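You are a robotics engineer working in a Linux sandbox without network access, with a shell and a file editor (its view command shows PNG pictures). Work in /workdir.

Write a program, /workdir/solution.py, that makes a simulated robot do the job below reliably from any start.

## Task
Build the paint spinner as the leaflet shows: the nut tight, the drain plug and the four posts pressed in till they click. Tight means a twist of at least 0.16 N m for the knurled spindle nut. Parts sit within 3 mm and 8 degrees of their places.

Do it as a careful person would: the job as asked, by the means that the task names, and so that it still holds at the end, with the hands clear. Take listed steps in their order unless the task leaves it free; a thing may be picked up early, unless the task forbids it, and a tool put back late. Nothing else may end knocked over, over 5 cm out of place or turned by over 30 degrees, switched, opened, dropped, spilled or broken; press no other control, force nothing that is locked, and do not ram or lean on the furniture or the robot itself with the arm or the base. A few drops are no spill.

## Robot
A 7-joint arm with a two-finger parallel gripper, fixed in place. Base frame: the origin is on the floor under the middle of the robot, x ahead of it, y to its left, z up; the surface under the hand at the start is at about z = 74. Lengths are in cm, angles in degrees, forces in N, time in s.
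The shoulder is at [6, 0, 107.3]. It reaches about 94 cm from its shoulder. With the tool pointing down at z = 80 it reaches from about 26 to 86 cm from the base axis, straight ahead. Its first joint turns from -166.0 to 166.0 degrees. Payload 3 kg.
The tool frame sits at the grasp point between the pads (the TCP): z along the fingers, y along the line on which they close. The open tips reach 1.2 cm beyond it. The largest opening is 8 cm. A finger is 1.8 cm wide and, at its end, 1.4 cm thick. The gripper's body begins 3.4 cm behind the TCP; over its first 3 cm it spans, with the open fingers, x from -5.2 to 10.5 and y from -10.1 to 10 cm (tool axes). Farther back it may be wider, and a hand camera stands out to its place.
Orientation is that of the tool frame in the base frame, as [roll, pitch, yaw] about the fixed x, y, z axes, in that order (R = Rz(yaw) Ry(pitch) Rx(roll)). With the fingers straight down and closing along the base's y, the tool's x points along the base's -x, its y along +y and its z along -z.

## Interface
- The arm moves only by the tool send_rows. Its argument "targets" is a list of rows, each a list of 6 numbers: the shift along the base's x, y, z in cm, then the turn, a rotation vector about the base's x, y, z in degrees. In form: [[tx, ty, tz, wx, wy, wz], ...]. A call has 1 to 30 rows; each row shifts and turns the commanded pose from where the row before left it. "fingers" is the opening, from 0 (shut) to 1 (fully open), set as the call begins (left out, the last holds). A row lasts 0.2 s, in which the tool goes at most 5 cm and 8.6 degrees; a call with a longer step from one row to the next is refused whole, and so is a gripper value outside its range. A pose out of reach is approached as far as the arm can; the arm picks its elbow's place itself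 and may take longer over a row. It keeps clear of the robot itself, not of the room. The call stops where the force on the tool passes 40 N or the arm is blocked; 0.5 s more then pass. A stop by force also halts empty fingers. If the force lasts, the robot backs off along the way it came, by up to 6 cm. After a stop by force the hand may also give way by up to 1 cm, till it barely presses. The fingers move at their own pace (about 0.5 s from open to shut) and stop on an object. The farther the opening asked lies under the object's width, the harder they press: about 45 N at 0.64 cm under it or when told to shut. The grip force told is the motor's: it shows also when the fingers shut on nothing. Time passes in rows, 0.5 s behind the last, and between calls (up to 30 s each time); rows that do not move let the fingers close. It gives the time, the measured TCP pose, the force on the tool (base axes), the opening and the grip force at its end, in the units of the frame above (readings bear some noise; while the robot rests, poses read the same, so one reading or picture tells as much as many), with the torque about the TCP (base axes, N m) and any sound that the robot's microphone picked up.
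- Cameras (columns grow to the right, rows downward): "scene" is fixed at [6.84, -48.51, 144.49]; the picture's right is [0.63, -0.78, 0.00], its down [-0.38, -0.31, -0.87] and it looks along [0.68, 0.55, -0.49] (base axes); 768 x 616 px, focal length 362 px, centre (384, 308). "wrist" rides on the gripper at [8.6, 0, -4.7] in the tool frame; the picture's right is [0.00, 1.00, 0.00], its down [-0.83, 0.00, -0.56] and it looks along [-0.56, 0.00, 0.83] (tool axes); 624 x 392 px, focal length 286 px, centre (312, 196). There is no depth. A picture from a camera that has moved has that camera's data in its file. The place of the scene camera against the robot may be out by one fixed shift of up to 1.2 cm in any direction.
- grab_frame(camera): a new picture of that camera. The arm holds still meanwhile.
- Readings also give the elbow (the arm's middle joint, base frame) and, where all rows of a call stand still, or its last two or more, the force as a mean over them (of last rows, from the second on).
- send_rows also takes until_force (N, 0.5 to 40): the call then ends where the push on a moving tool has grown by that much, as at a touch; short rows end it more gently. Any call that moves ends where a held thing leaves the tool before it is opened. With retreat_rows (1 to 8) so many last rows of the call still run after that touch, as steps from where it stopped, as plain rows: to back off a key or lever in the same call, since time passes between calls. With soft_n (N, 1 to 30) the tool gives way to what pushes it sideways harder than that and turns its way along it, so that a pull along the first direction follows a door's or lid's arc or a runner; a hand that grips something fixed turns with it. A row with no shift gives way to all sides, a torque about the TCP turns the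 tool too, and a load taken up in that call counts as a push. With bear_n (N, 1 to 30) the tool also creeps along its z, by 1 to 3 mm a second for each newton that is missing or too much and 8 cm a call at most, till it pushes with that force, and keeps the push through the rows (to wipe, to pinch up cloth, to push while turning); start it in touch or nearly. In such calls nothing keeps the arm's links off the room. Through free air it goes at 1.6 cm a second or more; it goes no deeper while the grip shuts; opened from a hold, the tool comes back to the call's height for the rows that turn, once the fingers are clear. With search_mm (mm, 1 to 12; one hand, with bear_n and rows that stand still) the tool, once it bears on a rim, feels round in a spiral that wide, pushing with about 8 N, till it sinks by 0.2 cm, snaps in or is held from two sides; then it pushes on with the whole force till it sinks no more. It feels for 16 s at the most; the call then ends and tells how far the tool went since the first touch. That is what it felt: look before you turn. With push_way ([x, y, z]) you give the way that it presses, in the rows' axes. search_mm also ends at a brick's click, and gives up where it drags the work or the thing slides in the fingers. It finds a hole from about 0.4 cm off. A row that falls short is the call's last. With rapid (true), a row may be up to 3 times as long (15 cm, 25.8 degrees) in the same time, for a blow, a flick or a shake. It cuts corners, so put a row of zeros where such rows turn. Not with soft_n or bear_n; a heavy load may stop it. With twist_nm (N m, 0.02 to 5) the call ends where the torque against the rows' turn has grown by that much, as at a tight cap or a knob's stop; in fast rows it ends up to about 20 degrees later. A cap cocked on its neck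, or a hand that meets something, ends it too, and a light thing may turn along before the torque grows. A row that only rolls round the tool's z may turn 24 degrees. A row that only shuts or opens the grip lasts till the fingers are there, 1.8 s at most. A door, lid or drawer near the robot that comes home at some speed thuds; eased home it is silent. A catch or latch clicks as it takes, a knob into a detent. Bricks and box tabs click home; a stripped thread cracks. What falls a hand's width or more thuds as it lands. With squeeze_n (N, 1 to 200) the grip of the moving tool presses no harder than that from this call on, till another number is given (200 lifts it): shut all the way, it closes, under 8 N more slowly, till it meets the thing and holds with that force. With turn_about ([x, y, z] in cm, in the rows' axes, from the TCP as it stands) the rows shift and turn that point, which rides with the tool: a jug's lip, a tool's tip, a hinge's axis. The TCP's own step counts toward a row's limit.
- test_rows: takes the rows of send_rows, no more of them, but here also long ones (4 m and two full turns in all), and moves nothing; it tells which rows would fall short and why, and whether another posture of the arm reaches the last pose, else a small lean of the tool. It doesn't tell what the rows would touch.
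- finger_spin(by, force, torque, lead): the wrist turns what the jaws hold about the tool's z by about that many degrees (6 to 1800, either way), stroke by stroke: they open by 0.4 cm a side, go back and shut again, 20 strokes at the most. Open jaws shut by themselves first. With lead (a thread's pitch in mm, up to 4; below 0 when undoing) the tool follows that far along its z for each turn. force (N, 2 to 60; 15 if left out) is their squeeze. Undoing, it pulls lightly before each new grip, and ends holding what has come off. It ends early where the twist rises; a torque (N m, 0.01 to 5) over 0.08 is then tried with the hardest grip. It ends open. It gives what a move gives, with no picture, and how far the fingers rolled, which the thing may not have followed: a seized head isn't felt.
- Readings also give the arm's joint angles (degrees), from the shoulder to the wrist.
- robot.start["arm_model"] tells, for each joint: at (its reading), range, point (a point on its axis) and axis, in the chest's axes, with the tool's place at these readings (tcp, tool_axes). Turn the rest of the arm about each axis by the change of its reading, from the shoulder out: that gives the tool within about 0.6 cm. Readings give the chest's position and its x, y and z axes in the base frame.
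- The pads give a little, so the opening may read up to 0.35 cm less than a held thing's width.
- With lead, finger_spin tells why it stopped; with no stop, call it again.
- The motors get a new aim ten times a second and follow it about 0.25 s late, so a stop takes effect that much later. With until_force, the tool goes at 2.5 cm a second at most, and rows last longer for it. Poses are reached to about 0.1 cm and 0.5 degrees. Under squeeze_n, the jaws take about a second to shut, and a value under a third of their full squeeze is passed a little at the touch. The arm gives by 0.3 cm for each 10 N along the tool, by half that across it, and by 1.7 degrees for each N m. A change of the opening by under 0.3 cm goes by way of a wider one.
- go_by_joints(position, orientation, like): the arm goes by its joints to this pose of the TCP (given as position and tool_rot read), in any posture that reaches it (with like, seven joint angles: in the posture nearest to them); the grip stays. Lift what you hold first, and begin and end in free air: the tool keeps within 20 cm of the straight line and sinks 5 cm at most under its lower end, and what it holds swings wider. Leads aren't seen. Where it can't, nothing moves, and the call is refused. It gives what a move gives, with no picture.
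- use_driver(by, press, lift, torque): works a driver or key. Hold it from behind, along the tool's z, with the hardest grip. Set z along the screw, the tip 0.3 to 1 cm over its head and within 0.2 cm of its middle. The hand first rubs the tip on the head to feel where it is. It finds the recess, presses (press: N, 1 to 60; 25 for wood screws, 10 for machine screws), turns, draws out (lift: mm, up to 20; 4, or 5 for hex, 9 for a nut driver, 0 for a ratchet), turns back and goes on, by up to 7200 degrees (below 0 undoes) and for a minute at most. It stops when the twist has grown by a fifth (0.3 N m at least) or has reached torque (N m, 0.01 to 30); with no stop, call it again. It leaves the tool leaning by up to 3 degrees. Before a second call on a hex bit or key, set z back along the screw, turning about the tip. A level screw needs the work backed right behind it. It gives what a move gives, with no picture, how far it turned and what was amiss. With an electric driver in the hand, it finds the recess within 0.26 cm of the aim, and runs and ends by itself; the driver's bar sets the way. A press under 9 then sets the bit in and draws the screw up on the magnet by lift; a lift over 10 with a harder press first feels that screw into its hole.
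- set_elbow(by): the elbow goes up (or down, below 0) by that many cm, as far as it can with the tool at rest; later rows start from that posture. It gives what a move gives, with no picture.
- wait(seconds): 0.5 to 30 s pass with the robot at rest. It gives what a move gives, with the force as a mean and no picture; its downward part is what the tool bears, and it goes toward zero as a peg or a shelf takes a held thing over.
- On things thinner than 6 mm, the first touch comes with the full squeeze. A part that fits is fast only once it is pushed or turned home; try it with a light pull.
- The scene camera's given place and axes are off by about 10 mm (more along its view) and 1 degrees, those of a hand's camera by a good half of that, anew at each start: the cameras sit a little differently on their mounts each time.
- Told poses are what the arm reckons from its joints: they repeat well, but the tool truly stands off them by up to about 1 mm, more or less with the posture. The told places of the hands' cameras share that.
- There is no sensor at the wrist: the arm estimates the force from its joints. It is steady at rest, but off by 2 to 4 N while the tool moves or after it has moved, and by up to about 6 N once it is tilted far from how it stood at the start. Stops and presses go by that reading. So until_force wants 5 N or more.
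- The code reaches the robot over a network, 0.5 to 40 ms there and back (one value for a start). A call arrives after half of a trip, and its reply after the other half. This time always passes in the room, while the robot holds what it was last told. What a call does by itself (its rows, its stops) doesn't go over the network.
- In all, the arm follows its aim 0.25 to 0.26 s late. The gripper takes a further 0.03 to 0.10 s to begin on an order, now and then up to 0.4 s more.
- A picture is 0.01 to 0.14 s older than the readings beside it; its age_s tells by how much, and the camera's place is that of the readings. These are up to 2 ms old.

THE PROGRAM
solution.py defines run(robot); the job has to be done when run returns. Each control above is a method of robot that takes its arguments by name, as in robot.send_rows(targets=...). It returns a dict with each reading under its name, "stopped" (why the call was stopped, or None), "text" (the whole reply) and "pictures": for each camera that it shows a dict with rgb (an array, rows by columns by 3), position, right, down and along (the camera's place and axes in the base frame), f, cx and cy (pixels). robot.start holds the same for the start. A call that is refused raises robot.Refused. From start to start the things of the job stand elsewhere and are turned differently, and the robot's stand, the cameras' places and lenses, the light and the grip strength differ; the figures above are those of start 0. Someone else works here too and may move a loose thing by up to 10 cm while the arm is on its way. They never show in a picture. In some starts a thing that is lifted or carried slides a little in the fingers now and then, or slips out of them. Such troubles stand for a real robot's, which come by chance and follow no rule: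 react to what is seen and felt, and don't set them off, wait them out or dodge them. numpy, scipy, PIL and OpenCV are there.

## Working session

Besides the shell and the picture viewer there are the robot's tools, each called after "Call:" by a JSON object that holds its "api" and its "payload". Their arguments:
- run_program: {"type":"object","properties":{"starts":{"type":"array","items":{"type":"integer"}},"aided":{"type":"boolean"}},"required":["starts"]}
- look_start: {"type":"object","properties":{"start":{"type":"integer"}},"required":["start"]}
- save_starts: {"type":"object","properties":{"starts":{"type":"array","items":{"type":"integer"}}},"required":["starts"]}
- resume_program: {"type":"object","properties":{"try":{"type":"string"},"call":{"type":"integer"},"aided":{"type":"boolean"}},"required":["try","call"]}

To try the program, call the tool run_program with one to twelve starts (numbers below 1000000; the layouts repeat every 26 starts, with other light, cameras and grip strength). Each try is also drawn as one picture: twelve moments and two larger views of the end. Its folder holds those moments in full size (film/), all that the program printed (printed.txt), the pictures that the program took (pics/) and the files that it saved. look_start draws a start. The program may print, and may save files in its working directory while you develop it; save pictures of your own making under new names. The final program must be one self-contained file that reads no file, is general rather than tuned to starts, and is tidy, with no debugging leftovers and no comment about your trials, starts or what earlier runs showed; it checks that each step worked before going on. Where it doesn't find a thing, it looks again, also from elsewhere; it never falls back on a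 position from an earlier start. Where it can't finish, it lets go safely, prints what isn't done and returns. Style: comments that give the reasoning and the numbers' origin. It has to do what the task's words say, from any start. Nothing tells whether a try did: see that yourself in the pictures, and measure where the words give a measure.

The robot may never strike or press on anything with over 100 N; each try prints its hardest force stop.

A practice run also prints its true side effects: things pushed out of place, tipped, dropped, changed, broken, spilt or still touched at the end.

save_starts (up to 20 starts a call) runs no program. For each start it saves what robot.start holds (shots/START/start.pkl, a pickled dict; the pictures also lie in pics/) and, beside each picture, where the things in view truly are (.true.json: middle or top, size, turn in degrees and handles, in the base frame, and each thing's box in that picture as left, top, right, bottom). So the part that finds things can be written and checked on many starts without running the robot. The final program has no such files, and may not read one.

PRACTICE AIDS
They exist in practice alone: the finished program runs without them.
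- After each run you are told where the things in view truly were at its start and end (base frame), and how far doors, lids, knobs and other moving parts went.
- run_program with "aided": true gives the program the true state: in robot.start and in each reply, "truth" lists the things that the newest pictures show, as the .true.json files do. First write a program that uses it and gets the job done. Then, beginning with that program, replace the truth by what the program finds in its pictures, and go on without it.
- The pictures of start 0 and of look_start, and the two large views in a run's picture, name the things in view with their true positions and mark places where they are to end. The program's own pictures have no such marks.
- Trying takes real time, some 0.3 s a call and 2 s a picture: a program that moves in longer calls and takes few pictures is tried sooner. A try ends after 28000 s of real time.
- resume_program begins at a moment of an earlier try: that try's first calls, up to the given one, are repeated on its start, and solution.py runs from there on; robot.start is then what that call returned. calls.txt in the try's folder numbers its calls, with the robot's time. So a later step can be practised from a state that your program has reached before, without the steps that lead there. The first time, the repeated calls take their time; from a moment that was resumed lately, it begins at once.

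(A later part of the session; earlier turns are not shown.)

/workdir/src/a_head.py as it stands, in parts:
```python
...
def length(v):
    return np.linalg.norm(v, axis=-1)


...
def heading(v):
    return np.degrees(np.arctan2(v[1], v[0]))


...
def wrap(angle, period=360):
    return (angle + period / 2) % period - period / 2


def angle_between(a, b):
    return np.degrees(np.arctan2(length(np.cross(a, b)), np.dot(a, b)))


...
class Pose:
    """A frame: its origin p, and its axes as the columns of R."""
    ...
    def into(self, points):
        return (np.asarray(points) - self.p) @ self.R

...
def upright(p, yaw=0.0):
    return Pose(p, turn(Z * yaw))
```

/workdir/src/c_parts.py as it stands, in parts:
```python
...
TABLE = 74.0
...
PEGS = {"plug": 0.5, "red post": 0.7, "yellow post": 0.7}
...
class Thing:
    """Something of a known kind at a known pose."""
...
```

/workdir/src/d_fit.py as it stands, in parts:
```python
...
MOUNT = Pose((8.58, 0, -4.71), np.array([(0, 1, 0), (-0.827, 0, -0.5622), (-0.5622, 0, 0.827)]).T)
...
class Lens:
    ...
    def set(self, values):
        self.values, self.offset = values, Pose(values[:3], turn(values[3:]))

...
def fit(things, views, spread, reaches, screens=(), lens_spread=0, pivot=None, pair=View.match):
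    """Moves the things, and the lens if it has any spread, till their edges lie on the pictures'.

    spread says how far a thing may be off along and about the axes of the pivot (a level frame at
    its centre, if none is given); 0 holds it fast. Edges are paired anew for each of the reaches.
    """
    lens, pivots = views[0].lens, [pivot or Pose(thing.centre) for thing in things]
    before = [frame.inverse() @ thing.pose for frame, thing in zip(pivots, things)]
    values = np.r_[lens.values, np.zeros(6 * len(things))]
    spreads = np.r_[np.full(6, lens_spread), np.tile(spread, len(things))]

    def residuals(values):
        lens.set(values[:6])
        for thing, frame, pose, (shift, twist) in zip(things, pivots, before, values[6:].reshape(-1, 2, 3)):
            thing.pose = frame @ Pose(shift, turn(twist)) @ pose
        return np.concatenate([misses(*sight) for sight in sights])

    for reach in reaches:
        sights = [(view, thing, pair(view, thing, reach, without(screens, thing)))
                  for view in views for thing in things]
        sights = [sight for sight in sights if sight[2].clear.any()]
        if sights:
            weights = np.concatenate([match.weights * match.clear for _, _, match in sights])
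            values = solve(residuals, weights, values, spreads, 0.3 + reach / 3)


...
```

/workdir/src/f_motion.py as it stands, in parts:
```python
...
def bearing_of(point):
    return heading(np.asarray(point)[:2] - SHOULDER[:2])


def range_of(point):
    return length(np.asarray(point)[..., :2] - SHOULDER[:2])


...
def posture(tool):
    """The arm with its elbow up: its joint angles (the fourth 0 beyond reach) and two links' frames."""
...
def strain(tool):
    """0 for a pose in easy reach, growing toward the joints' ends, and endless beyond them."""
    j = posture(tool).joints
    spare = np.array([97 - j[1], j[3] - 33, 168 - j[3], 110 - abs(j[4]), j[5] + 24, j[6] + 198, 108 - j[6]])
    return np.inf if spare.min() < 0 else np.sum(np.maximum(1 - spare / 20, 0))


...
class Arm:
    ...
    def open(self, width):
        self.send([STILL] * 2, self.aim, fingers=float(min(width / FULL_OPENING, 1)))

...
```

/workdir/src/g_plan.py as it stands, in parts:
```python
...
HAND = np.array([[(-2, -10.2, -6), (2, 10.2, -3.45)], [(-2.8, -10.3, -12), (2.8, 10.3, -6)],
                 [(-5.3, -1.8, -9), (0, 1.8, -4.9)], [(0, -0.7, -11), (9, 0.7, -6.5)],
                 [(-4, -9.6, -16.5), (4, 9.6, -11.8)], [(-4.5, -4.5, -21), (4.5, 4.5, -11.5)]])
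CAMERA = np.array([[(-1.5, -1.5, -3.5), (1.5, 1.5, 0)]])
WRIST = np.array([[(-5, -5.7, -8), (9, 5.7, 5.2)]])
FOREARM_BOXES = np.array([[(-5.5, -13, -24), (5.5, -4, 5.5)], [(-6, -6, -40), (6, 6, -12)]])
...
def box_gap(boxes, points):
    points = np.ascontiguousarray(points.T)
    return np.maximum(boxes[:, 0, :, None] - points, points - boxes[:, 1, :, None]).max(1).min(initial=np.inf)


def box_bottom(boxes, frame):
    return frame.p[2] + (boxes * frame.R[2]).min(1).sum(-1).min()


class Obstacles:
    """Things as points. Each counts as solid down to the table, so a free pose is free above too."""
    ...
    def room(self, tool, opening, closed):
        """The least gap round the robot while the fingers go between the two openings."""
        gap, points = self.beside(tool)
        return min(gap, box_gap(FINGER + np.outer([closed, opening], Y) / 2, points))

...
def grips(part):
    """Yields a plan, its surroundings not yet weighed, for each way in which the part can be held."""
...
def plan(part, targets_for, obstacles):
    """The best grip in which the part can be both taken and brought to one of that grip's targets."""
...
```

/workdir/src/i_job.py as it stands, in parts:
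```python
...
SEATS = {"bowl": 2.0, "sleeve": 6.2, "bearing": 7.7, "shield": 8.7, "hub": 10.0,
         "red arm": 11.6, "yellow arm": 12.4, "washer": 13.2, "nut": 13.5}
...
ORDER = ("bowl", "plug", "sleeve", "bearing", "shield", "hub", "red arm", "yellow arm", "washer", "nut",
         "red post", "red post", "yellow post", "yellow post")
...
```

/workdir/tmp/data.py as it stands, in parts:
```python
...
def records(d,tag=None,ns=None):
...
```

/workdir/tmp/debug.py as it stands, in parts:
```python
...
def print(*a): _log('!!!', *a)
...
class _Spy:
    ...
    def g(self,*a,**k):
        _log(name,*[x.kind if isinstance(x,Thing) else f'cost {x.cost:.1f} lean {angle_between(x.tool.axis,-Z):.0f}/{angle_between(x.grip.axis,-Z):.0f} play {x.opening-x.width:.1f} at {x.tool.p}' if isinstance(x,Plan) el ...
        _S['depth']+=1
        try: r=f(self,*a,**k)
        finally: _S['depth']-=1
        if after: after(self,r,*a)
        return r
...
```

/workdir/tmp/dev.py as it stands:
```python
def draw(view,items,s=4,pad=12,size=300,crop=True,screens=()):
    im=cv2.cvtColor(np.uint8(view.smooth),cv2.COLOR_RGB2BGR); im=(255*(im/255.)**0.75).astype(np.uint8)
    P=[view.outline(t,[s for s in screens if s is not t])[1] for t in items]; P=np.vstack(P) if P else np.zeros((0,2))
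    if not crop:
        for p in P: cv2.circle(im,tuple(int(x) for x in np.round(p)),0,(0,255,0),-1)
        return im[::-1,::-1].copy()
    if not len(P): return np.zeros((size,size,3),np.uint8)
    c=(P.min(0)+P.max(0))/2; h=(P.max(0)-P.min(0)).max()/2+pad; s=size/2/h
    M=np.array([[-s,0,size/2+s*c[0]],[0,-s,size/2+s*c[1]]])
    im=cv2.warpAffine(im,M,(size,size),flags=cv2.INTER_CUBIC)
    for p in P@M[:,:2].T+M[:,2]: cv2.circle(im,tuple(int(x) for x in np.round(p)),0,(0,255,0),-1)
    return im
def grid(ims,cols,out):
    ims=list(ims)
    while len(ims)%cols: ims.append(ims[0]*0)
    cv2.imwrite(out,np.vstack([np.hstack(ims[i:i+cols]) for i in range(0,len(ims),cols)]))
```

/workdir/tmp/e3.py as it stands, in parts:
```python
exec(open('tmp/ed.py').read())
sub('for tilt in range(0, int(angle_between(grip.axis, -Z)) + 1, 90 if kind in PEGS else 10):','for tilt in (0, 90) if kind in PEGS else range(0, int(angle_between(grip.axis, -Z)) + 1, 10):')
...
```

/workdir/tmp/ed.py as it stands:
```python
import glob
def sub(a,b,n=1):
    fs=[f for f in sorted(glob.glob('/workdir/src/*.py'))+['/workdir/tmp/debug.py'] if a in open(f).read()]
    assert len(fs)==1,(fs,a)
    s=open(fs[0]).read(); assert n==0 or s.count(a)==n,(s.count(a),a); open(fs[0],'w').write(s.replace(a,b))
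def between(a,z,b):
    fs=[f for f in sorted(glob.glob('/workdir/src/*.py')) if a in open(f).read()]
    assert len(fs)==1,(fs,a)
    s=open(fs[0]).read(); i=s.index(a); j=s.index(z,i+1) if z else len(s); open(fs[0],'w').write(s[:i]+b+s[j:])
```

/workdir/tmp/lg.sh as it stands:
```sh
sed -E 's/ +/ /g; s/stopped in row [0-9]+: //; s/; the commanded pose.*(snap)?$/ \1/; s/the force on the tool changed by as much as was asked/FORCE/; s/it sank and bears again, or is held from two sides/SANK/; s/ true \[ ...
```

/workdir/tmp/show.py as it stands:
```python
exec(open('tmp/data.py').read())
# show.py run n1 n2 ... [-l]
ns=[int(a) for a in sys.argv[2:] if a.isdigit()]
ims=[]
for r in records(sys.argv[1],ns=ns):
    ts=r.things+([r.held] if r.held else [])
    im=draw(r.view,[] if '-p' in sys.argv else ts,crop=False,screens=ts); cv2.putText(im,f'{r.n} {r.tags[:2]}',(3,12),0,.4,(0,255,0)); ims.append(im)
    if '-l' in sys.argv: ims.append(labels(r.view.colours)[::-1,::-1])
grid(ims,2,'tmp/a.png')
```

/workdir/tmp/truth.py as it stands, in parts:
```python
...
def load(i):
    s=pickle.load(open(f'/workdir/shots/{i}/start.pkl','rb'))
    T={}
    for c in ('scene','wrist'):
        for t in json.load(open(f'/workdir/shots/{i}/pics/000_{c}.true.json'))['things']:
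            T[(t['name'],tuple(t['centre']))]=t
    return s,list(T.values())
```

```bash
cd /workdir && grep -h "lens\|foot true" runs/020_start*/out.txt | sed -E 's/ +/ /g' | cut -c1-150; echo; sed -n '/^25[5-9] /p;/^26[0-3] /p' runs/020_start4/io.txt | cut -c1-260; echo; sed -n '/^11[3-9] /p;/^12[0-9] /p' runs/020_start6/io.txt | cut -c1-230;  sed -n '/^19[7-9] /p;/^200 /p;/^21[4-6] /p' runs/020_start6/io.txt | cut -c1-260
```

```text
 41 find_foot support 0.88 foot true [74.0, 33.0, 81.4] err [ 0.04 -0.04 0.05] tilt 0/0
 69 lens [ 0.08 0.11 -0.58 -0.12 0.1 0.19] missing [] cpu 14
 69 foot true [74.0, 33.0, 81.4] err [ 0.06 -0.04 0.05] tilt 0/0
 44 find_foot support 0.89 foot true [43.1, 61.5, 81.4] err [ 0.06 -0.07 0.05] tilt 0/0
 73 lens [-0.66 -0.17 0.12 -0.36 -0.08 -0.27] missing [] cpu 15
 73 foot true [43.1, 61.5, 81.4] err [ 0.04 -0.08 0.05] tilt 0/0
 39 find_foot support 0.88 foot true [69.0, 18.0, 81.4] err [-0.1 0.01 0.05] tilt 0/0
 71 lens [-0.31 0.27 0.31 0.05 -0.12 -0.1 ] missing [] cpu 14
 71 foot true [69.0, 18.0, 81.4] err [-0.1 0.01 0.05] tilt 0/0
 39 find_foot support 0.88 foot true [69.0, 18.0, 81.4] err [-0.07 -0.03 0.05] tilt 0/0
 71 lens [-0.1 -0.14 2.12 -0.13 -0.18 0.73] missing [] cpu 19
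 71 foot true [69.0, 18.0, 81.4] err [-0.06 -0.03 0.05] tilt 0/0
 42 find_foot support 0.89 foot true [61.5, -36.1, 81.4] err [0.05 0.11 0.05] tilt 0/0
 75 lens [-0.03 0.35 -0.23 0.26 0.06 0.4 ] missing [] cpu 20
 75 foot true [61.5, -36.1, 81.4] err [0.06 0.12 0.05] tilt 0/0
 40 find_foot support 0.85 foot true [69.0, 23.0, 81.4] err [-0.01 0.06 0.05] tilt 0/0
 68 lens [-0.17 0.43 1.08 0.14 0.14 -0.19] missing [] cpu 16
 68 foot true [69.0, 23.0, 81.4] err [-0.04 0.06 0.05] tilt 0/0
 38 find_foot support 0.88 foot true [69.0, 28.0, 81.4] err [ 0.02 -0.07 0.05] tilt 0/0
 66 lens [ 0.34 0.17 -0.31 0.22 0.32 0.12] missing [] cpu 15
 66 foot true [69.0, 28.0, 81.4] err [ 0.02 -0.07 0.05] tilt 0/0
 41 find_foot support 0.90 foot true [69.0, 38.0, 81.4] err [-0.05 0.03 0.05] tilt 0/0
 69 lens [-0.2 0.12 -0.9 -0.31 -0.14 -0.07] missing [] cpu 15
 69 foot true [69.0, 38.0, 81.4] err [-0.06 0.05 0.05] tilt 0/0

255 send_r {'targets': ([0.0, 0.0, 2.0, 0.0, 0.0, 0.0], 7), 'until_force': 15} -> 402.4 [48.92, 13.17, 77.38] [180.0, -0.3, -179.9] F [0.4, -0.1, -1.4] T [-0.02, -0.12, -0.19] w 2.05 21.5 j [22, 22, -4, 145, 7, 14, 12]  
256 send_r {'targets': ([0.0, 0.0, 9.65, 0.0, 0.0, 0.0], 7)} -> 404.4 [48.9, 13.12, 87.09] [179.9, -0.3, -179.9] F [0.3, -0.1, -0.8] T [0.08, 0.11, -0.2] w 2.05 21.2 j [24, 5, -7, 147, 2, 28, 16]  
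257 send_r {'targets': ([20.03, 4.79, 5.25, 0.0, 0.0, 20.0], 8)} -> 406.5 [68.99, 17.98, 92.31] [-180.0, -0.2, -160.3] F [0.3, -1.0, -0.6] T [0.01, -0.05, -0.09] w 2.05 21.5 j [22, 28, -7, 102, 4, 50, -6]  
259 send_r {'targets': ([0.0, 0.0, -1.6, 0.0, 0.0, 0.0], 5), 'until_force': 6} -> 408.1 [68.98, 17.92, 90.7] [180.0, -0.1, -160.0] F [0.7, 0.2, -0.1] T [0.03, -0.05, 0.01] w 2.05 21.5 j [22, 29, -6, 103, 4, 48, -7]  
260 send_r {'targets': ([0.0, 0.0, -4.8, 0.0, 0.0, 0.0], 25), 'until_force': 6} -> 413.7 [68.98, 17.93, 86.0] [-179.9, -0.1, -160.0] F [-0.5, 0.2, 0.5] T [0.05, -0.12, 0.01] w 2.05 21.1 j [21, 34, -6, 103, 5, 44, -7]  
261 send_r {'targets': ([0.0, 0.0, 0.0, 0.0, 0.0, 0.0], 3), 'bear_n': 10, 'search_mm': 4, 'push_way': [0, 0, -1]} -> 417.3 [69.01, 18.0, 85.47] [179.9, 0.3, -160.1] F [-0.2, 0.1, 0.0] T [-0.03, -0.09, 0.12] w 2.0 20.2 j [21, 34, -6, 103, 5, 42, -7] stopped in 
263 send_r {'targets': ([0.0, 0.0, 0.0, 0.0, 0.0, 0.0], 2), 'fingers': 0.36874999999999997} -> 418.3 [69.09, 18.05, 85.45] [179.9, 0.3, -160.1] F [-1.0, 0.0, -0.6] T [-0.06, -0.28, 0.05] w 2.9 0.0 j [21, 34, -6, 103, 5, 42, -7]  

113 send_r {'targets': ([1.79, -10.83, 0.39, 0.0, 0.0, 12.9], 8)} -> 163.5 [70.84, 20.71, 94.15] [179.8, -0.1, 178.5] F [-1.5, 1.1, -2.6] T [-0.34, -0.14, -0.02] w 0.35 31.3 j [20, 31, -3, 95, 2, 55, 18]  
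114 send_r {'targets': ([0.1, -9.31, 0.34, 0.0, 0.0, 11.29], 7)} -> 165.8 [71.01, 11.38, 94.5] [-179.8, -0.1, -170.0] F [0.0, -0.2, -2.2] T [-0.28, 0.08, -0.01] w 0.35 31.6 j [12, 27, -3, 100, 1, 53, -1]  
116 send_r {'targets': ([-0.44, 0.1, -1.6, -0.0, 0.0, -0.0], 6), 'until_force': 6} -> 167.6 [70.56, 11.48, 92.95] [-179.9, 0.1, -170.0] F [-0.3, -0.4, -2.3] T [-0.26, -0.01, 0.05] w 0.35 32.1 j [12, 27, -2, 102, 1, 51, -1]  
117 send_r {'targets': ([0.0, 0.0, -5.96, 0.0, 0.0, 0.0], 30), 'until_force': 6} -> 174.1 [70.47, 11.5, 86.94] [-179.9, 0.0, -170.0] F [-0.9, -0.7, -1.8] T [-0.2, -0.1, 0.06] w 0.35 32.1 j [12, 33, -2, 103, 2, 44, -1]  
118 send_r {'targets': ([0.0, 0.0, -5.96, 0.0, 0.0, 0.0], 30), 'until_force': 6} -> 180.6 [70.52, 11.51, 80.94] [-179.9, 0.0, -170.0] F [-0.1, 1.1, -2.5] T [-0.41, 0.03, 0.14] w 0.35 31.8 j [12, 39, -2, 102, 2, 38, -1]  
119 send_r {'targets': ([0.0, 0.0, -1.39, 0.0, 0.0, 0.0], 7), 'until_force': 6} -> 182.7 [70.59, 11.49, 80.01] [179.5, 0.4, -170.0] F [-0.5, 0.6, -2.1] T [-0.28, -0.04, 0.07] w 0.35 32.4 j [11, 40, -2, 102, 2, 37, -2] stopped in r
120 send_r {'targets': ([-0.39, -0.07, 0.8, 0.0, 0.0, 0.0], 3)} -> 183.8 [70.2, 11.45, 80.82] [-179.7, 0.0, -170.3] F [1.9, 1.2, -2.9] T [-0.41, 0.14, -0.05] w 0.35 32.2 j [12, 39, -2, 103, 2, 38, -1]  
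121 send_r {'targets': ([0.0, 0.0, -1.21, 0.0, 0.0, 0.0], 7), 'until_force': 6} -> 185.8 [70.23, 11.42, 79.99] [179.6, 0.1, -170.3] F [0.4, -0.6, -1.8] T [-0.16, -0.11, -0.01] w 0.35 31.9 j [12, 40, -2, 103, 2, 37, -1] stopped in 
122 send_r {'targets': ([0.79, 0.13, 0.8, 0.0, 0.0, 0.0], 5)} -> 187.3 [70.84, 11.49, 80.72] [-179.9, -0.1, -169.5] F [-4.4, -0.7, -3.9] T [-0.43, -0.1, 0.36] w 0.35 32.3 j [12, 40, -2, 101, 2, 39, -1]  
123 send_r {'targets': ([0.0, 0.0, -1.19, 0.0, 0.0, 0.0], 6), 'until_force': 6} -> 189.1 [70.88, 11.49, 80.03] [179.5, 0.1, -169.2] F [-3.1, -0.7, -1.3] T [-0.22, -0.06, 0.44] w 0.35 31.6 j [11, 41, -1, 101, 2, 38, -2] stopped in 
124 send_r {'targets': ([-1.18, -0.22, 0.8, 0.0, 0.0, 0.0], 6)} -> 190.8 [69.87, 11.38, 80.83] [-180.0, 0.1, -170.4] F [2.5, 1.9, -3.5] T [-0.22, -0.01, -0.19] w 0.38 31.8 j [12, 38, -2, 104, 2, 37, -1]  
125 send_r {'targets': ([0.0, 0.0, -1.23, 0.0, 0.0, 0.0], 7), 'until_force': 6} -> 192.8 [69.89, 11.32, 79.99] [179.5, -0.2, -170.5] F [0.9, 0.4, -1.4] T [-0.15, -0.1, 0.05] w 0.35 31.5 j [11, 40, -2, 104, 2, 37, -1] stopped in ro
126 send_r {'targets': ([1.58, 0.26, 0.8, 0.0, 0.0, 0.0], 6)} -> 194.6 [71.22, 11.55, 80.69] [180.0, -0.3, -169.0] F [-4.7, -2.0, -1.6] T [-0.09, 0.14, 0.53] w 0.38 31.8 j [11, 41, -2, 100, 2, 40, -2]  
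127 send_r {'targets': ([0.0, 0.0, -1.19, 0.0, 0.0, 0.0], 6), 'until_force': 6} -> 196.4 [71.18, 11.5, 79.98] [179.6, 0.2, -168.5] F [-3.9, -1.2, -0.5] T [-0.15, -0.01, 0.6] w 0.38 32.1 j [11, 41, -1, 100, 2, 38, -3] stopped in ro
128 send_r {'targets': ([-0.78, -0.16, 0.8, 0.0, 0.0, 0.0], 5)} -> 197.9 [70.58, 11.39, 80.69] [-179.9, 0.2, -170.0] F [1.0, 0.4, -2.1] T [-0.29, 0.25, 0.15] w 0.35 32.2 j [12, 40, -2, 102, 2, 38, -1]  
129 send_r {'targets': ([0.0, 0.0, 13.72, 0.0, 0.0, 0.0], 19)} -> 202.3 [70.6, 11.45, 94.43] [-179.9, 0.2, -170.0] F [-0.2, 0.3, -3.6] T [-0.46, -0.02, 0.1] w 0.35 31.8 j [12, 26, -2, 102, 1, 52, 0]  
197 send_r {'targets': ([0.0, -0.0, -2.41, 0.0, 0.0, 0.0], 2)} -> 313.2 [58.87, 29.55, 84.26] [-179.9, -0.1, -122.3] F [0.7, -0.2, 0.9] T [-0.07, 0.05, 0.02] w 8.01 0.1 j [23, 29, 6, 115, -6, 36, -25]  
198 send_r {'targets': ([0.0, 0.0, 0.0, 0.0, 0.0, 0.0], 2), 'fingers': 0.25} -> 315.5 [58.86, 29.55, 84.34] [-179.9, -0.1, -122.3] F [0.0, -0.2, 1.3] T [-0.06, -0.01, -0.01] w 1.96 0.0 j [23, 29, 6, 115, -6, 37, -25]  
199 send_r {'targets': ([0.0, 0.0, -4.4, 0.0, 0.0, 0.0], 9), 'until_force': 6} -> 317.9 [58.88, 29.59, 79.99] [-179.9, -0.1, -122.3] F [-0.1, 0.1, 0.7] T [-0.07, 0.05, 0.2] w 1.96 0.0 j [23, 34, 6, 114, -6, 32, -24]  
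200 send_r {'targets': ([0.0, 0.0, -0.6, 0.0, 0.0, 0.0], 5), 'until_force': 6} -> 319.4 [58.9, 29.61, 79.34] [-179.9, -0.1, -122.3] F [-0.2, -0.5, 2.1] T [0.04, 0.09, 0.08] w 1.96 0.1 j [23, 35, 6, 114, -7, 32, -24]  
214 send_r {'targets': ([0.0, 0.0, 0.0, 0.0, 0.0, 0.0], 2), 'fingers': 0.25} -> 339.6 [58.88, 29.65, 84.25] [179.9, 0.0, -122.4] F [-0.5, 0.9, 0.7] T [-0.15, -0.13, 0.02] w 1.99 0.1 j [25, 29, 4, 115, -3, 36, -26]  
215 send_r {'targets': ([0.0, 0.0, -4.4, 0.0, 0.0, 0.0], 9), 'until_force': 6} -> 341.9 [58.94, 29.69, 79.84] [179.9, 0.0, -122.4] F [0.2, 1.0, 1.6] T [-0.22, -0.15, 0.17] w 1.99 0.1 j [25, 34, 4, 114, -4, 32, -26]  
216 send_r {'targets': ([0.0, 0.0, -0.6, 0.0, 0.0, 0.0], 5), 'until_force': 6} -> 343.4 [58.95, 29.7, 79.22] [179.9, 0.0, -122.4] F [-0.6, -1.0, 1.5] T [-0.03, -0.15, 0.13] w 1.99 0.0 j [25, 35, 4, 114, -4, 32, -26]  
```

```bash
cd /workdir && for s in 3 6 8; do echo == $s; sh tmp/lg.sh runs/020_start$s/out.txt | grep "sits " | awk '{$2="";printf "%s;", $0} END {print ""}' | sed -E 's/ tilt [0-9/]*//g; s/ err//g; s/ +/ /g' | cut -c1-1100; done; sh tmp/lg.sh runs/020_start7/out.txt | sed -n '/^ *18[0-9] /p;/^ *19[0-9] /p;/^ *2[01][0-9] /p'; sed -n '/^19[0-5] /p;/^47[2-4] /p' runs/020_start7/io.txt | cut -c1-230; sh tmp/lg.sh runs/020_start3/out.txt | sed -n '/^ *42[0-9] /p;/^ *43[0-9] /p'; grep " 428 " runs/020_start3/out.txt
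```

```text
== 3
98 0.93 bowl [-0.09 0.05 -0.01];132 0.81 plug [-0.12 -0.02 -0.09];160 0.82 sleeve [-0.05 0.09 -0.05];186 0.91 bearing [-0.11 0.07 -0.04];211 0.81 shield [-0.05 0.05 -0.01];241 0.85 hub [-0.06 0.04 -0.23] yaw 1;264 0.86 red arm [-0.02 0.04 -0.12] yaw -0;296 0.90 yellow arm [-0.08 0.05 -0.12] yaw 0;323 0.92 washer [-0.08 0.05 -0.15];347 0.83 nut [-0.09 -0. -0.06];403 0.83 red post [-0.08 -0. -0.11];428 0.76 red post [-0. 0.01 -0.09];433 0.75 red post [ 0.02 -0.01 -0.12];446 0.71 red post [ 0.01 -0. -0.13];459 0.70 red post [ 0.05 -0.01 -0.13];486 0.87 yellow post [-0.06 0.02 -0.1 ];517 0.87 yellow post [-0.11 -0.01 -0.06];
== 6
185 0.91 bowl [-0.03 0.05 0.01];277 0.82 plug [ 0.05 0.08 -0.09];300 0.77 sleeve [ 0.01 0.08 -0.01];325 0.86 bearing [-0.04 0.05 0.1 ];352 0.81 shield [-0.02 0.05 0.04];381 0.85 hub [-0.07 0.11 -0.08] yaw -1;409 0.78 red arm [-0.09 0.08 -0.11] yaw 0;414 0.80 red arm [-0.08 0.08 -0.09] yaw 0;427 0.78 red arm [-0.03 0.12 -0.06] yaw -0;451 0.88 yellow arm [-0.08 0.12 0.03] yaw 0;456 0.89 yellow arm [-0.07 0.09 0.04] yaw -0;490 0.85 yellow arm [-0.07 0.12 -0.14] yaw -0;495 0.85 yellow arm [-0.09 0.07 -0.01] yaw -0;508 0.90 yellow arm [-0.06 0.07 0.02] yaw 0;543 0.88 yellow arm [-0.05 0.17 -0.04] yaw 0;548 0.88 yellow arm [-0.01 0.1 0.03] yaw 0;561 0.87 yellow arm [-0.06 0.1 0.05] yaw -0;604 0.82 yellow arm [ 0. 0.02 -0.12] yaw 0;609 0.87 yellow arm [-0.06 0.01 0.01] yaw -0;640 0.81 washer [ 0. 0.08 -0.22];645 0.88 washer [-0.08 0.1 -0.01];692 0.63 nut [ 0.09 0.22 -0.25];746 0.82 red post [-0.03 0.03 0.06];771 0.81 red post [-0.12 0.04 0.12];799 0.83 yellow post [0.04 0.04 0.02];825 0.41 yellow post [0.01 0.38 0.24];
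== 8
123 0.91 bowl [-0.07 0.07 0.08];176 0.89 plug [ 0. 0.04 -0.11];199 0.82 sleeve [-0.02 0.08 -0.03];224 0.86 bearing [-0.05 0.06 -0.01];258 0.80 shield [-0.01 0.04 -0.01];282 0.82 hub [-0.01 0.03 -0.03] yaw -0;308 0.82 red arm [-0.05 0.07 -0.08] yaw -0;331 0.91 yellow arm [-0.04 0.11 -0.09] yaw 0;359 0.90 washer [-0.03 0.1 -0.12];384 0.82 nut [-0.09 0.07 -0.01];436 0.85 red post [-0.06 0.07 -0.02];460 0.79 red post [-0.1 0.06 0.04];488 0.85 yellow post [-0.02 0.08 -0.02];511 0.62 yellow post [-0.08 -0.07 0.28];516 0.61 yellow post [-0.08 -0.08 0.3 ];550 0.75 yellow post [-0.04 0.01 -0.03];
 183 sits 0.85 sleeve err [0.02 0.05 0.03] tilt 0/0
 183 mount bearing 0
 183 pick bearing cost 0.0 lean 0/0 play 1.8 at [50.28 7.34 75.35]
 187 confirm 0.91 bearing err [-0.02 -0.07 0. ] tilt 0/0
 195 LOSE pick bearing err [-0.02 -0.06 0. ] tilt 0/0
 195 !!! Setback: the fingers missed the bearing.
 195 mount bearing 1
 195 seek bearing
 214 inspected bearing err [-0.02 -0.01 0. ] tilt 0/0
 214 pick bearing cost 0.0 lean 0/0 play 1.8 at [54.58 3.39 75.35]
 217 confirm 0.92 bearing err [-0.04 -0.03 0. ] tilt 0/0
190 send_r {'targets': ([0.0, 0.0, -0.6, 0.0, 0.0, 0.0], 5), 'until_force': 6} -> 300.7 [50.35, 7.3, 75.42] [179.9, -0.2, 180.0] F [0.5, -0.6, -1.2] T [-0.04, -0.09, 0.11] w 4.79 0.2 j [13, 25, -2, 144, 6, 11, 5]  
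191 send_r {'targets': ([-0.04, 0.03, -0.04, 0.0, 0.0, 0.0], 1)} -> 301.5 [50.35, 7.29, 75.35] [179.9, -0.2, 180.0] F [0.4, -0.5, -0.3] T [0.05, -0.05, 0.02] w 4.79 0.1 j [13, 26, -2, 144, 6, 11, 5]  
192 send_r {'targets': ([-0.04, 0.03, 0.0, 0.0, 0.0, 0.0], 1)} -> 302.2 [50.25, 7.31, 75.35] [179.9, -0.2, 180.0] F [0.2, 0.0, -1.0] T [0.05, -0.06, 0.04] w 4.79 0.0 j [13, 25, -2, 144, 6, 11, 5]  
193 send_r {'targets': ([0.0, 0.0, 0.0, 0.0, 0.0, 0.0], 6), 'fingers': 0.0, 'squeeze_n': 6} -> 306.6 [50.25, 7.31, 75.35] [179.9, -0.2, 180.0] F [-0.1, 0.7, -1.3] T [0.0, -0.1, 0.09] w 0.0 0.0 j [13, 25, -2, 144, 6, 11, 5]  
194 send_r {'targets': ([0.0, 0.0, 0.0, 0.0, 0.0, 0.0], 6), 'fingers': 0.0, 'squeeze_n': 27} -> 308.3 [50.25, 7.31, 75.35] [179.9, -0.2, 180.0] F [-0.2, 1.3, -1.7] T [-0.09, -0.13, 0.03] w 0.0 0.1 j [13, 25, -2, 144, 6, 11, 5]  
195 send_r {'targets': ([0.0, 0.0, 0.0, 0.0, 0.0, 0.0], 2), 'fingers': 0.6} -> 309.7 [50.25, 7.31, 75.35] [179.9, -0.2, 180.0] F [-0.3, 1.6, -1.7] T [-0.12, -0.15, 0.05] w 4.76 0.0 j [13, 25, -2, 144, 6, 11, 5]  
472 send_r {'targets': ([0.0, 0.0, 0.0, 0.0, 0.0, 0.0], 2), 'fingers': 0.5750000000000001} -> 736.2 [72.92, -10.72, 82.12] [-179.7, 0.0, 179.9] F [-0.1, 0.3, -1.1] T [0.01, -0.01, 0.07] w 4.58 0.1 j [-14, 41, 6, 96, -6, 42, -5]  
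473 send_r {'targets': ([0.0, 0.0, -6.2, 0.0, 0.0, 0.0], 13), 'until_force': 6} -> 739.3 [72.96, -10.72, 75.91] [-179.7, 0.0, 179.9] F [2.3, -0.8, -1.9] T [0.02, 0.21, 0.19] w 4.58 0.0 j [-14, 49, 5, 94, -7, 38, -5]  
474 send_r {'targets': ([0.0, 0.0, -0.6, 0.0, 0.0, 0.0], 5), 'until_force': 6} -> 740.9 [72.95, -10.68, 75.33] [-179.7, 0.0, 179.9] F [0.8, -0.1, -1.2] T [0.01, -0.01, 0.17] w 4.58 0.0 j [-14, 49, 5, 94, -7, 37, -5]  
 420 grip: held red post err [ 0.03 -0.05 0. ] tilt 2/3 |  [-0.33 0.07 0.24] 0.5
 428 sits 0.76 red post err [-0. 0.01 -0.09] tilt 0/0
 428 !!! Setback: the red post does not sit at its place.
 428 mount red post 1
 433 sits 0.75 red post err [ 0.02 -0.01 -0.12] tilt 0/0
 428   sits support 0.76 red post true [68.8, 10.1, 87.7] err [-0.    0.01 -0.09] tilt 0/0
 428 !!! Setback: the red post does not sit at its place.
 428 mount red post 1
```

```bash
cd /workdir && sed -n '/^35[7-9] /p;/^36[0-9] /p;/^370 /p' runs/020_start3/io.txt | sed -E "s/'targets': //; s/ j \[[^]]*\]//" | cut -c1-250;  sed -n '/^39[7-9] /p;/^40[0-7] /p' runs/020_start8/io.txt | sed -E "s/'targets': //; s/ j \[[^]]*\]//" | cut -c1-220
```

```text
357 finger {'by': 720, 'force': 27, 'torque': 0.2, 'lead': 1.25} -> 625.0 [68.95, 18.01, 89.16] [-179.7, 0.3, -119.5] F [-0.2, -0.4, 1.4] T [-0.01, -0.31, -0.33] w 4.17 0.2  
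358 send_r {([0.0, 0.0, 0.0, 0.0, 0.0, 0.0], 2), 'fingers': 0.525} -> 625.9 [68.95, 18.01, 89.16] [-179.7, 0.3, -119.5] F [0.0, -0.3, 1.4] T [-0.01, -0.28, -0.31] w 4.17 0.0  
359 send_r {([-0.05, -0.0, 0.6, -0.12, 0.41, 0.47], 2), 'until_force': 6} -> 626.8 [68.86, 17.99, 89.79] [-179.7, 0.3, -119.0] F [0.7, -0.5, 1.2] T [-0.05, -0.07, -0.42] w 4.17 0.0  
360 send_r {([0.0, 0.0, -0.6, 0.0, 0.0, 0.0], 5), 'until_force': 6} -> 628.2 [68.88, 17.99, 89.21] [-179.7, 0.3, -119.0] F [0.1, 0.0, 0.9] T [-0.07, -0.17, 0.03] w 4.17 0.0  
361 finger {'by': 720, 'force': 27, 'torque': 0.2, 'lead': 1.25} -> 683.4 [68.94, 18.06, 89.11] [179.7, 0.6, -114.0] F [0.0, 1.7, -0.1] T [-0.13, -0.35, -0.32] w 4.17 0.0 the twist at the wrist rose to the torque asked for 
362 send_r {([0.0, 0.0, 0.0, 0.0, 0.0, 0.0], 2), 'fingers': 0.525} -> 684.3 [68.94, 18.06, 89.11] [179.7, 0.6, -114.0] F [0.1, 1.8, 0.0] T [-0.12, -0.36, -0.34] w 4.17 0.1  
363 send_r {([-0.04, -0.05, 0.6, -0.67, -0.0, -5.04], 2), 'until_force': 6} -> 685.2 [68.9, 18.0, 89.71] [-180.0, 0.0, -119.1] F [0.0, 0.6, 0.8] T [-0.11, -0.12, -0.27] w 4.17 0.0  
364 send_r {([0.0, 0.0, -0.6, 0.0, 0.0, 0.0], 5), 'until_force': 6} -> 686.7 [68.91, 18.0, 89.14] [-180.0, 0.0, -119.1] F [0.1, 1.6, 0.9] T [-0.29, -0.24, -0.05] w 4.17 0.1  
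365 send_r {([0.0, 0.0, 0.0, 0.0, 0.0, 0.0], 6), 'fingers': 0.0, 'squeeze_n': 22} -> 689.0 [68.91, 18.01, 89.14] [-180.0, 0.0, -119.0] F [-0.4, 1.4, 1.4] T [-0.21, -0.2, -0.07] w 2.7 20.5  
366 send_r {([0.0, 0.0, 0.0, 0.0, 0.0, -30.0], 15), 'twist_nm': 0.5} -> 692.5 [68.91, 18.01, 89.14] [-180.0, 0.0, -149.2] F [-0.5, 1.9, 1.1] T [-0.18, -0.07, -0.17] w 2.72 20.3  
367 send_r {([0.0, 0.0, 0.0, 0.0, 0.0, 0.0], 2), 'fingers': 0.525} -> 693.6 [68.91, 18.01, 89.14] [-180.0, 0.0, -149.2] F [-0.5, 1.8, 1.3] T [-0.28, -0.08, -0.2] w 4.21 0.1  
368 send_r {([0.0, 0.0, 0.0, 0.0, 0.0, 0.0], 6), 'fingers': 0.0, 'squeeze_n': 22} -> 695.9 [68.91, 18.01, 89.14] [-180.0, 0.0, -149.2] F [-0.1, 1.5, 1.3] T [-0.23, -0.07, -0.19] w 2.7 20.4  
369 send_r {([0.0, 0.0, 0.0, 0.0, 0.0, -30.0], 15), 'twist_nm': 0.5} -> 699.4 [68.86, 18.01, 89.12] [-179.9, 0.1, -179.1] F [-0.1, 0.9, 0.4] T [-0.08, -0.19, -0.22] w 2.72 20.3  
370 send_r {([0.0, 0.0, 0.0, 0.0, 0.0, 0.0], 2), 'fingers': 0.525} -> 700.5 [68.86, 18.01, 89.12] [-179.9, 0.1, -179.1] F [-0.2, 0.6, 0.7] T [-0.1, -0.2, -0.35] w 4.21 0.1  
397 finger {'by': 720, 'force': 27, 'torque': 0.2, 'lead': 1.25} -> 759.1 [68.96, 38.01, 88.9] [-179.9, -0.7, -89.8] F [-0.3, -0.3, 1.3] T [-0.09, 0.02, 0.06] w 4.18 0.1 the twist at the wrist rose to the torque asked fo
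398 send_r {([0.0, 0.0, 0.0, 0.0, 0.0, 0.0], 2), 'fingers': 0.525} -> 760.1 [68.96, 38.01, 88.9] [-179.9, -0.8, -89.8] F [-0.5, -0.3, 1.7] T [-0.1, 0.02, 0.06] w 4.18 0.1  
399 send_r {([-0.02, 0.04, 0.6, 0.71, 0.02, -14.02], 2), 'until_force': 6} -> 761.0 [68.84, 38.02, 89.53] [-179.9, -0.1, -104.1] F [-0.4, -0.7, 1.6] T [0.12, 0.01, 0.05] w 4.18 0.0  
400 send_r {([0.0, 0.0, -0.6, 0.0, 0.0, 0.0], 5), 'until_force': 6} -> 762.5 [68.87, 38.02, 88.92] [-179.9, -0.1, -103.9] F [-0.5, -0.2, 1.6] T [0.01, -0.05, 0.21] w 4.18 0.0  
401 send_r {([0.04, 0.02, -0.01, 0.0, 0.0, 0.0], 1)} -> 763.3 [68.95, 38.09, 88.9] [-179.9, -0.1, -103.9] F [-1.5, 0.9, 0.8] T [-0.14, -0.18, 0.15] w 4.18 0.0  
402 send_r {([0.0, 0.0, 0.0, 0.0, 0.0, 0.0], 6), 'fingers': 0.0, 'squeeze_n': 22} -> 765.2 [68.96, 38.09, 88.91] [-179.9, -0.1, -103.9] F [-1.5, 0.1, 0.3] T [-0.06, -0.17, 0.17] w 2.77 21.9  
403 send_r {([0.0, 0.0, 0.0, 0.0, 0.0, -30.0], 15), 'twist_nm': 0.5} -> 769.9 [68.98, 38.05, 88.9] [180.0, 0.0, -133.2] F [-1.4, -0.9, 0.5] T [-0.06, -0.07, 0.28] w 2.74 21.9  
404 send_r {([0.0, 0.0, 0.0, 0.0, 0.0, 0.0], 2), 'fingers': 0.525} -> 771.1 [68.98, 38.05, 88.91] [180.0, 0.0, -133.7] F [-0.8, 0.4, 1.0] T [-0.18, -0.04, 0.02] w 4.22 0.0  
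405 send_r {([0.0, 0.0, 0.0, 0.0, 0.0, 0.0], 6), 'fingers': 0.0, 'squeeze_n': 22} -> 773.2 [68.98, 38.05, 88.91] [180.0, 0.0, -133.7] F [-0.4, -0.5, 1.6] T [-0.11, -0.02, 0.02] w 2.74 22.1  
406 send_r {([0.0, 0.0, 0.0, 0.0, 0.0, -30.0], 15), 'twist_nm': 0.5} -> 777.5 [68.97, 38.02, 88.9] [180.0, 0.0, -163.4] F [-0.6, -1.2, 0.6] T [-0.04, -0.07, 0.34] w 2.74 21.3  
407 send_r {([0.0, 0.0, 0.0, 0.0, 0.0, 0.0], 2), 'fingers': 0.525} -> 778.7 [68.97, 38.03, 88.9] [180.0, 0.0, -163.9] F [-0.6, -0.3, -0.1] T [-0.09, -0.06, 0.04] w 4.22 0.0  
```

```bash
cd /workdir && cat > tmp/e4.py <<'EOF'
exec(open('tmp/ed.py').read())
sub('''    spread says how far a thing may be off along and about the axes of the pivot (a level frame at
    its centre, if none is given); 0 holds it fast. Edges are paired anew for each of the reaches.
''','''    spread says how far a thing may be off along and about the axes; 0 holds it fast. Given a pivot
    (a frame), the things move as one, about that. Edges are paired anew for each of the reaches.
''')
sub('''    values = np.r_[lens.values, np.zeros(6 * len(things))]
    spreads = np.r_[np.full(6, lens_spread), np.tile(spread, len(things))]
''','''    spreads = np.r_[np.full(6, lens_spread), np.tile(spread, 1 if pivot else len(things))]
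    values = np.r_[lens.values, np.zeros(len(spreads) - 6)]
''')
sub('''        for thing, frame, pose, (shift, twist) in zip(things, pivots, before, values[6:].reshape(-1, 2, 3)):
''','''        moves = itertools.cycle(values[6:].reshape(-1, 2, 3))
        for thing, frame, pose, (shift, twist) in zip(things, pivots, before, moves):
''')
EOF
python tmp/e4.py; cat > tmp/t2.py <<'EOF'
exec(open('tmp/data.py').read())
for d in sorted(glob.glob('/workdir/runs/020_*')):
    R=[r for r in records(d,'sits')]; txt=d[-7:]; seen=set(); T={}
    for a,b in zip(R[::2],R[1::2]):
        kind=ORDER[len(a.built)-1]
        T.update(a.truth); T.update(b.truth)
        if len(a.built) in seen or kind=='plug': continue
        seen.add(len(a.built)); b.view.lens=a.lens; foot=a.built[0]; views=[a.view,b.view]
        if kind=='bowl': f0=foot.pose.p.copy(); t0=np.array(T['foot'][0]['centre'])
        built=list(a.built)
        if kind in SEATS:
            q=T[kind][0]; built.append(Thing(kind,upright(foot.pose.p+Z*(SEATS[kind]+.8*(kind=='nut')),q['yaw'])))
        st=[t for t in built if t.kind not in PEGS and t.kind!='bowl']
        for t in st[1:]: t.pose.p[:2]=foot.pose.p[:2]; t.pose.p[2]=TABLE+SEATS[t.kind]+.8*(kind==t.kind=='nut')
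        fit(st,views,(.15,.15,0,0,0,2),(4,3,2),built,pivot=Pose(foot.pose.p))
        e=(foot.pose.p-f0)-(np.array(T['foot'][0]['centre'])-t0)
        txt+=f" {kind[:3]} {e[0]*100:.0f},{e[1]*100:.0f}"
    print(txt)
EOF
export OMP_NUM_THREADS=1 OPENBLAS_NUM_THREADS=1; python tmp/t2.py; python tmp/show.py 020_start8 $(python - <<'EOF'
import pickle
print(*[r['n'] for r in pickle.load(open('/workdir/runs/020_start8/rec.pkl','rb')) if 500<r['n']<512 and 'sits' in r['tags']])
EOF
)
```

```text
_start0 bow -3,1 sle 4,-0 bea -2,6 shi 1,-0 hub 1,-4 red 3,-4 yel 4,-4 was -3,-3 nut -1,-4 red -3,-11
_start1 bow 2,3 sle 1,-1
_start3 bow 4,0 sle 4,1 bea -1,6 shi 3,3 hub 3,3 red -3,3 yel -8,3 was -6,3 nut -4,0 red -7,1 red -2,6 yel -2,3 yel -4,3
_start4 bow 2,-3 sle -1,3 bea 0,7 shi -4,1 hub -6,2 red -8,6 yel -9,2 was -6,-1 nut -6,-0 red -4,4 red -3,7 yel -5,8 yel -5,6
_start5 bow 4,-1
_start6 bow 4,-3 sle 3,2 bea 2,-1 shi 2,-2 hub -2,3 red -10,1 yel -6,-4 was 0,3 nut 11,3 red 3,1 red -7,4 yel 0,3 yel 6,11
_start7 bow -0,1 sle -0,3 bea -3,1 shi 1,3 hub 1,-1 red 7,9 yel 11,7 was 10,7 nut 8,4 red 9,1 red 7,8 yel 6,10 yel 11,12
_start8 bow -1,0 sle 2,2 bea 1,1 shi 3,-1 hub -1,-2 red -1,-4 yel -2,4 was -1,4 nut -5,4 red -2,-9 red 0,1 yel 1,3 yel -1,-0
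```

View /workdir/tmp/a.png

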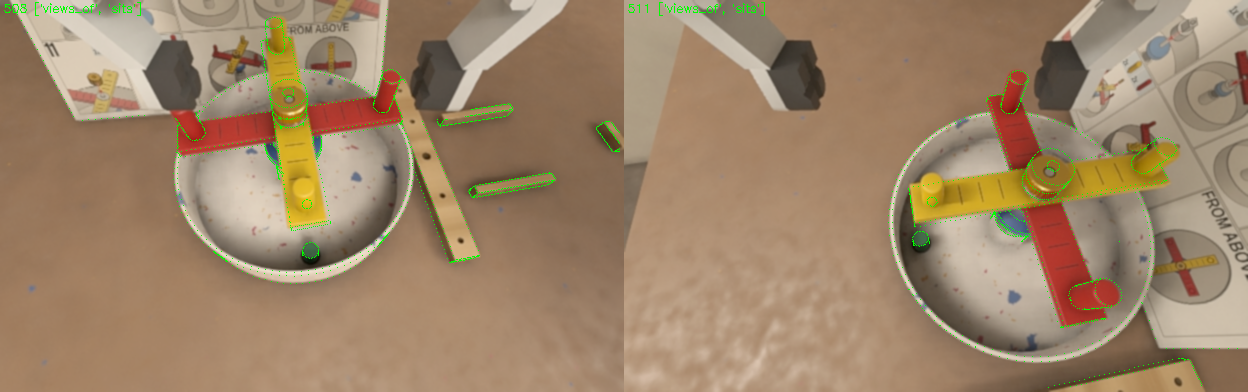

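```bash
cd /workdir && cat > tmp/t3.py <<'EOF'
exec(open('tmp/data.py').read())
r=[r for r in records('020_start0','confirm')][0]
part=min(r.loose,key=lambda t:length(t.centre-[87.6,33.9,76]))
ob=Obstacles(r.fixtures+r.built,r.lens)
print(part.centre,range_of(part.centre),'leaflet gap',r.fixtures[0].pose.into(part.centre))
rows=[]
for cost,tool,grip,w,_ in grips(part):
    s=strain(tool)
    if s==np.inf: continue
    arm=posture(tool); g=[]
    for boxes,frame in((HAND,tool),(CAMERA,tool@MOUNT),(WRIST,arm.wrist),(FOREARM_BOXES,arm.forearm)):
        g.append(min(box_gap(boxes,frame.into(ob.points)),box_bottom(boxes,frame)-TABLE))
    rows.append((ob.room(tool,w+.9,w),cost,s,angle_between(tool.axis,-Z),wrap(heading(tool.axis)-bearing_of(tool.p)),tool.R[2,0],*g,*arm.joints[[1,3,4,5,6]]))
rows.sort(key=lambda x:-x[0]); print(len(rows)); print(np.array(rows[:12]).round(1))
P=plan(part,functools.partial(resting,part.kind,np.array([58.2,6.6,74])),ob); print(P.cost)
EOF
export OMP_NUM_THREADS=1 OPENBLAS_NUM_THREADS=1; python tmp/t3.py; sh tmp/lg.sh runs/020_start0/out.txt | sed -n '4,16p'
```

```text
[87.7  33.86 76.05] 88.43630072000744 leaflet gap [-17.46   9.24   7.35]
108
[[  -0.4    2.6    0.9   35.     7.5   -0.6   -0.6   -1.    -1.1   -0.3   82.7   40.4   11.4   22.6  -16.7]
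 [  -0.4    2.6    1.8   35.     7.5    0.6   -0.6    4.9   -1.1   -0.3   82.7   40.4   11.4   22.6 -196.7]
 [  -0.6    1.6    1.2   35.    -2.5   -0.6   -0.7   -0.6   -1.7   -0.3   84.7   36.4   -3.1   23.9    4.9]
 [  -0.6    1.6    1.2   35.    -2.5    0.6   -0.7    5.2   -1.7   -0.3   84.7   36.4   -3.1   23.9 -175.1]
 [  -0.6    3.3    1.3   55.    27.5    0.8   -0.9    7.     0.8   -0.2   84.4   37.1   74.2   23.2   90.4]
 [  -0.6    2.8    1.9   50.    27.5    0.8   -0.9    6.5    0.5   -0.5   84.4   37.2   60.7   23.9  102.9]
 [  -0.6    3.8    1.7   50.    27.6    0.8   -0.9    6.9    0.5   -0.5   83.7   38.7   62.7   23.5  100.8]
 [  -0.6    4.3    1.1   55.    27.6    0.8   -0.9    7.     0.8   -0.3   84.1   37.9   76.2   23.1   88.3]
 [  -0.6    3.     1.1   40.     7.5   -0.6   -1.    -1.1   -1.3   -0.7   84.5   38.4   16.    17.9  -20.8]
 [  -0.7    2.6    1.    35.   -12.6    0.6   -0.9    5.    -2.     0.4   83.4   38.6  -17.6   24.8 -153.5]
 [  -0.7    2.6    1.    35.   -12.6   -0.6   -0.9   -0.9   -2.     0.4   83.4   38.6  -17.6   24.8   26.5]
 [  -0.7    3.7    1.1   60.    27.5    0.9   -1.     7.6    1.2    0.3   84.1   38.    85.7   23.7   80. ]]
inf
 69 foot err [ 0.06 -0.04 0.05] tilt 0/0
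 69 make_room 0
 69 shift yellow post
 69 pick yellow post cost 1.0 lean 20/20 play 1.8 at [88.55 15.31 76.6 ]
 74 confirm 0.77 yellow post err [ 0.03 -0.05 0.05] tilt 0/0
 80 set_down
 99 inspected yellow post err [ 0.01 -0.05 0.05] tilt 0/0
 99 mount bowl 0
 99 pick bowl cost 0.0 lean 0/0 play 1.8 at [62.12 53.92 77.6 ]
 102 confirm 0.09 bowl err [ 7.83 -1.48 0.02] tilt 0/0
 102 LOSE confirm bowl err [ 7.84 -1.51 0.02] tilt 0/0
 102 !!! Setback: the bowl has moved.
 102 mount bowl 1
```

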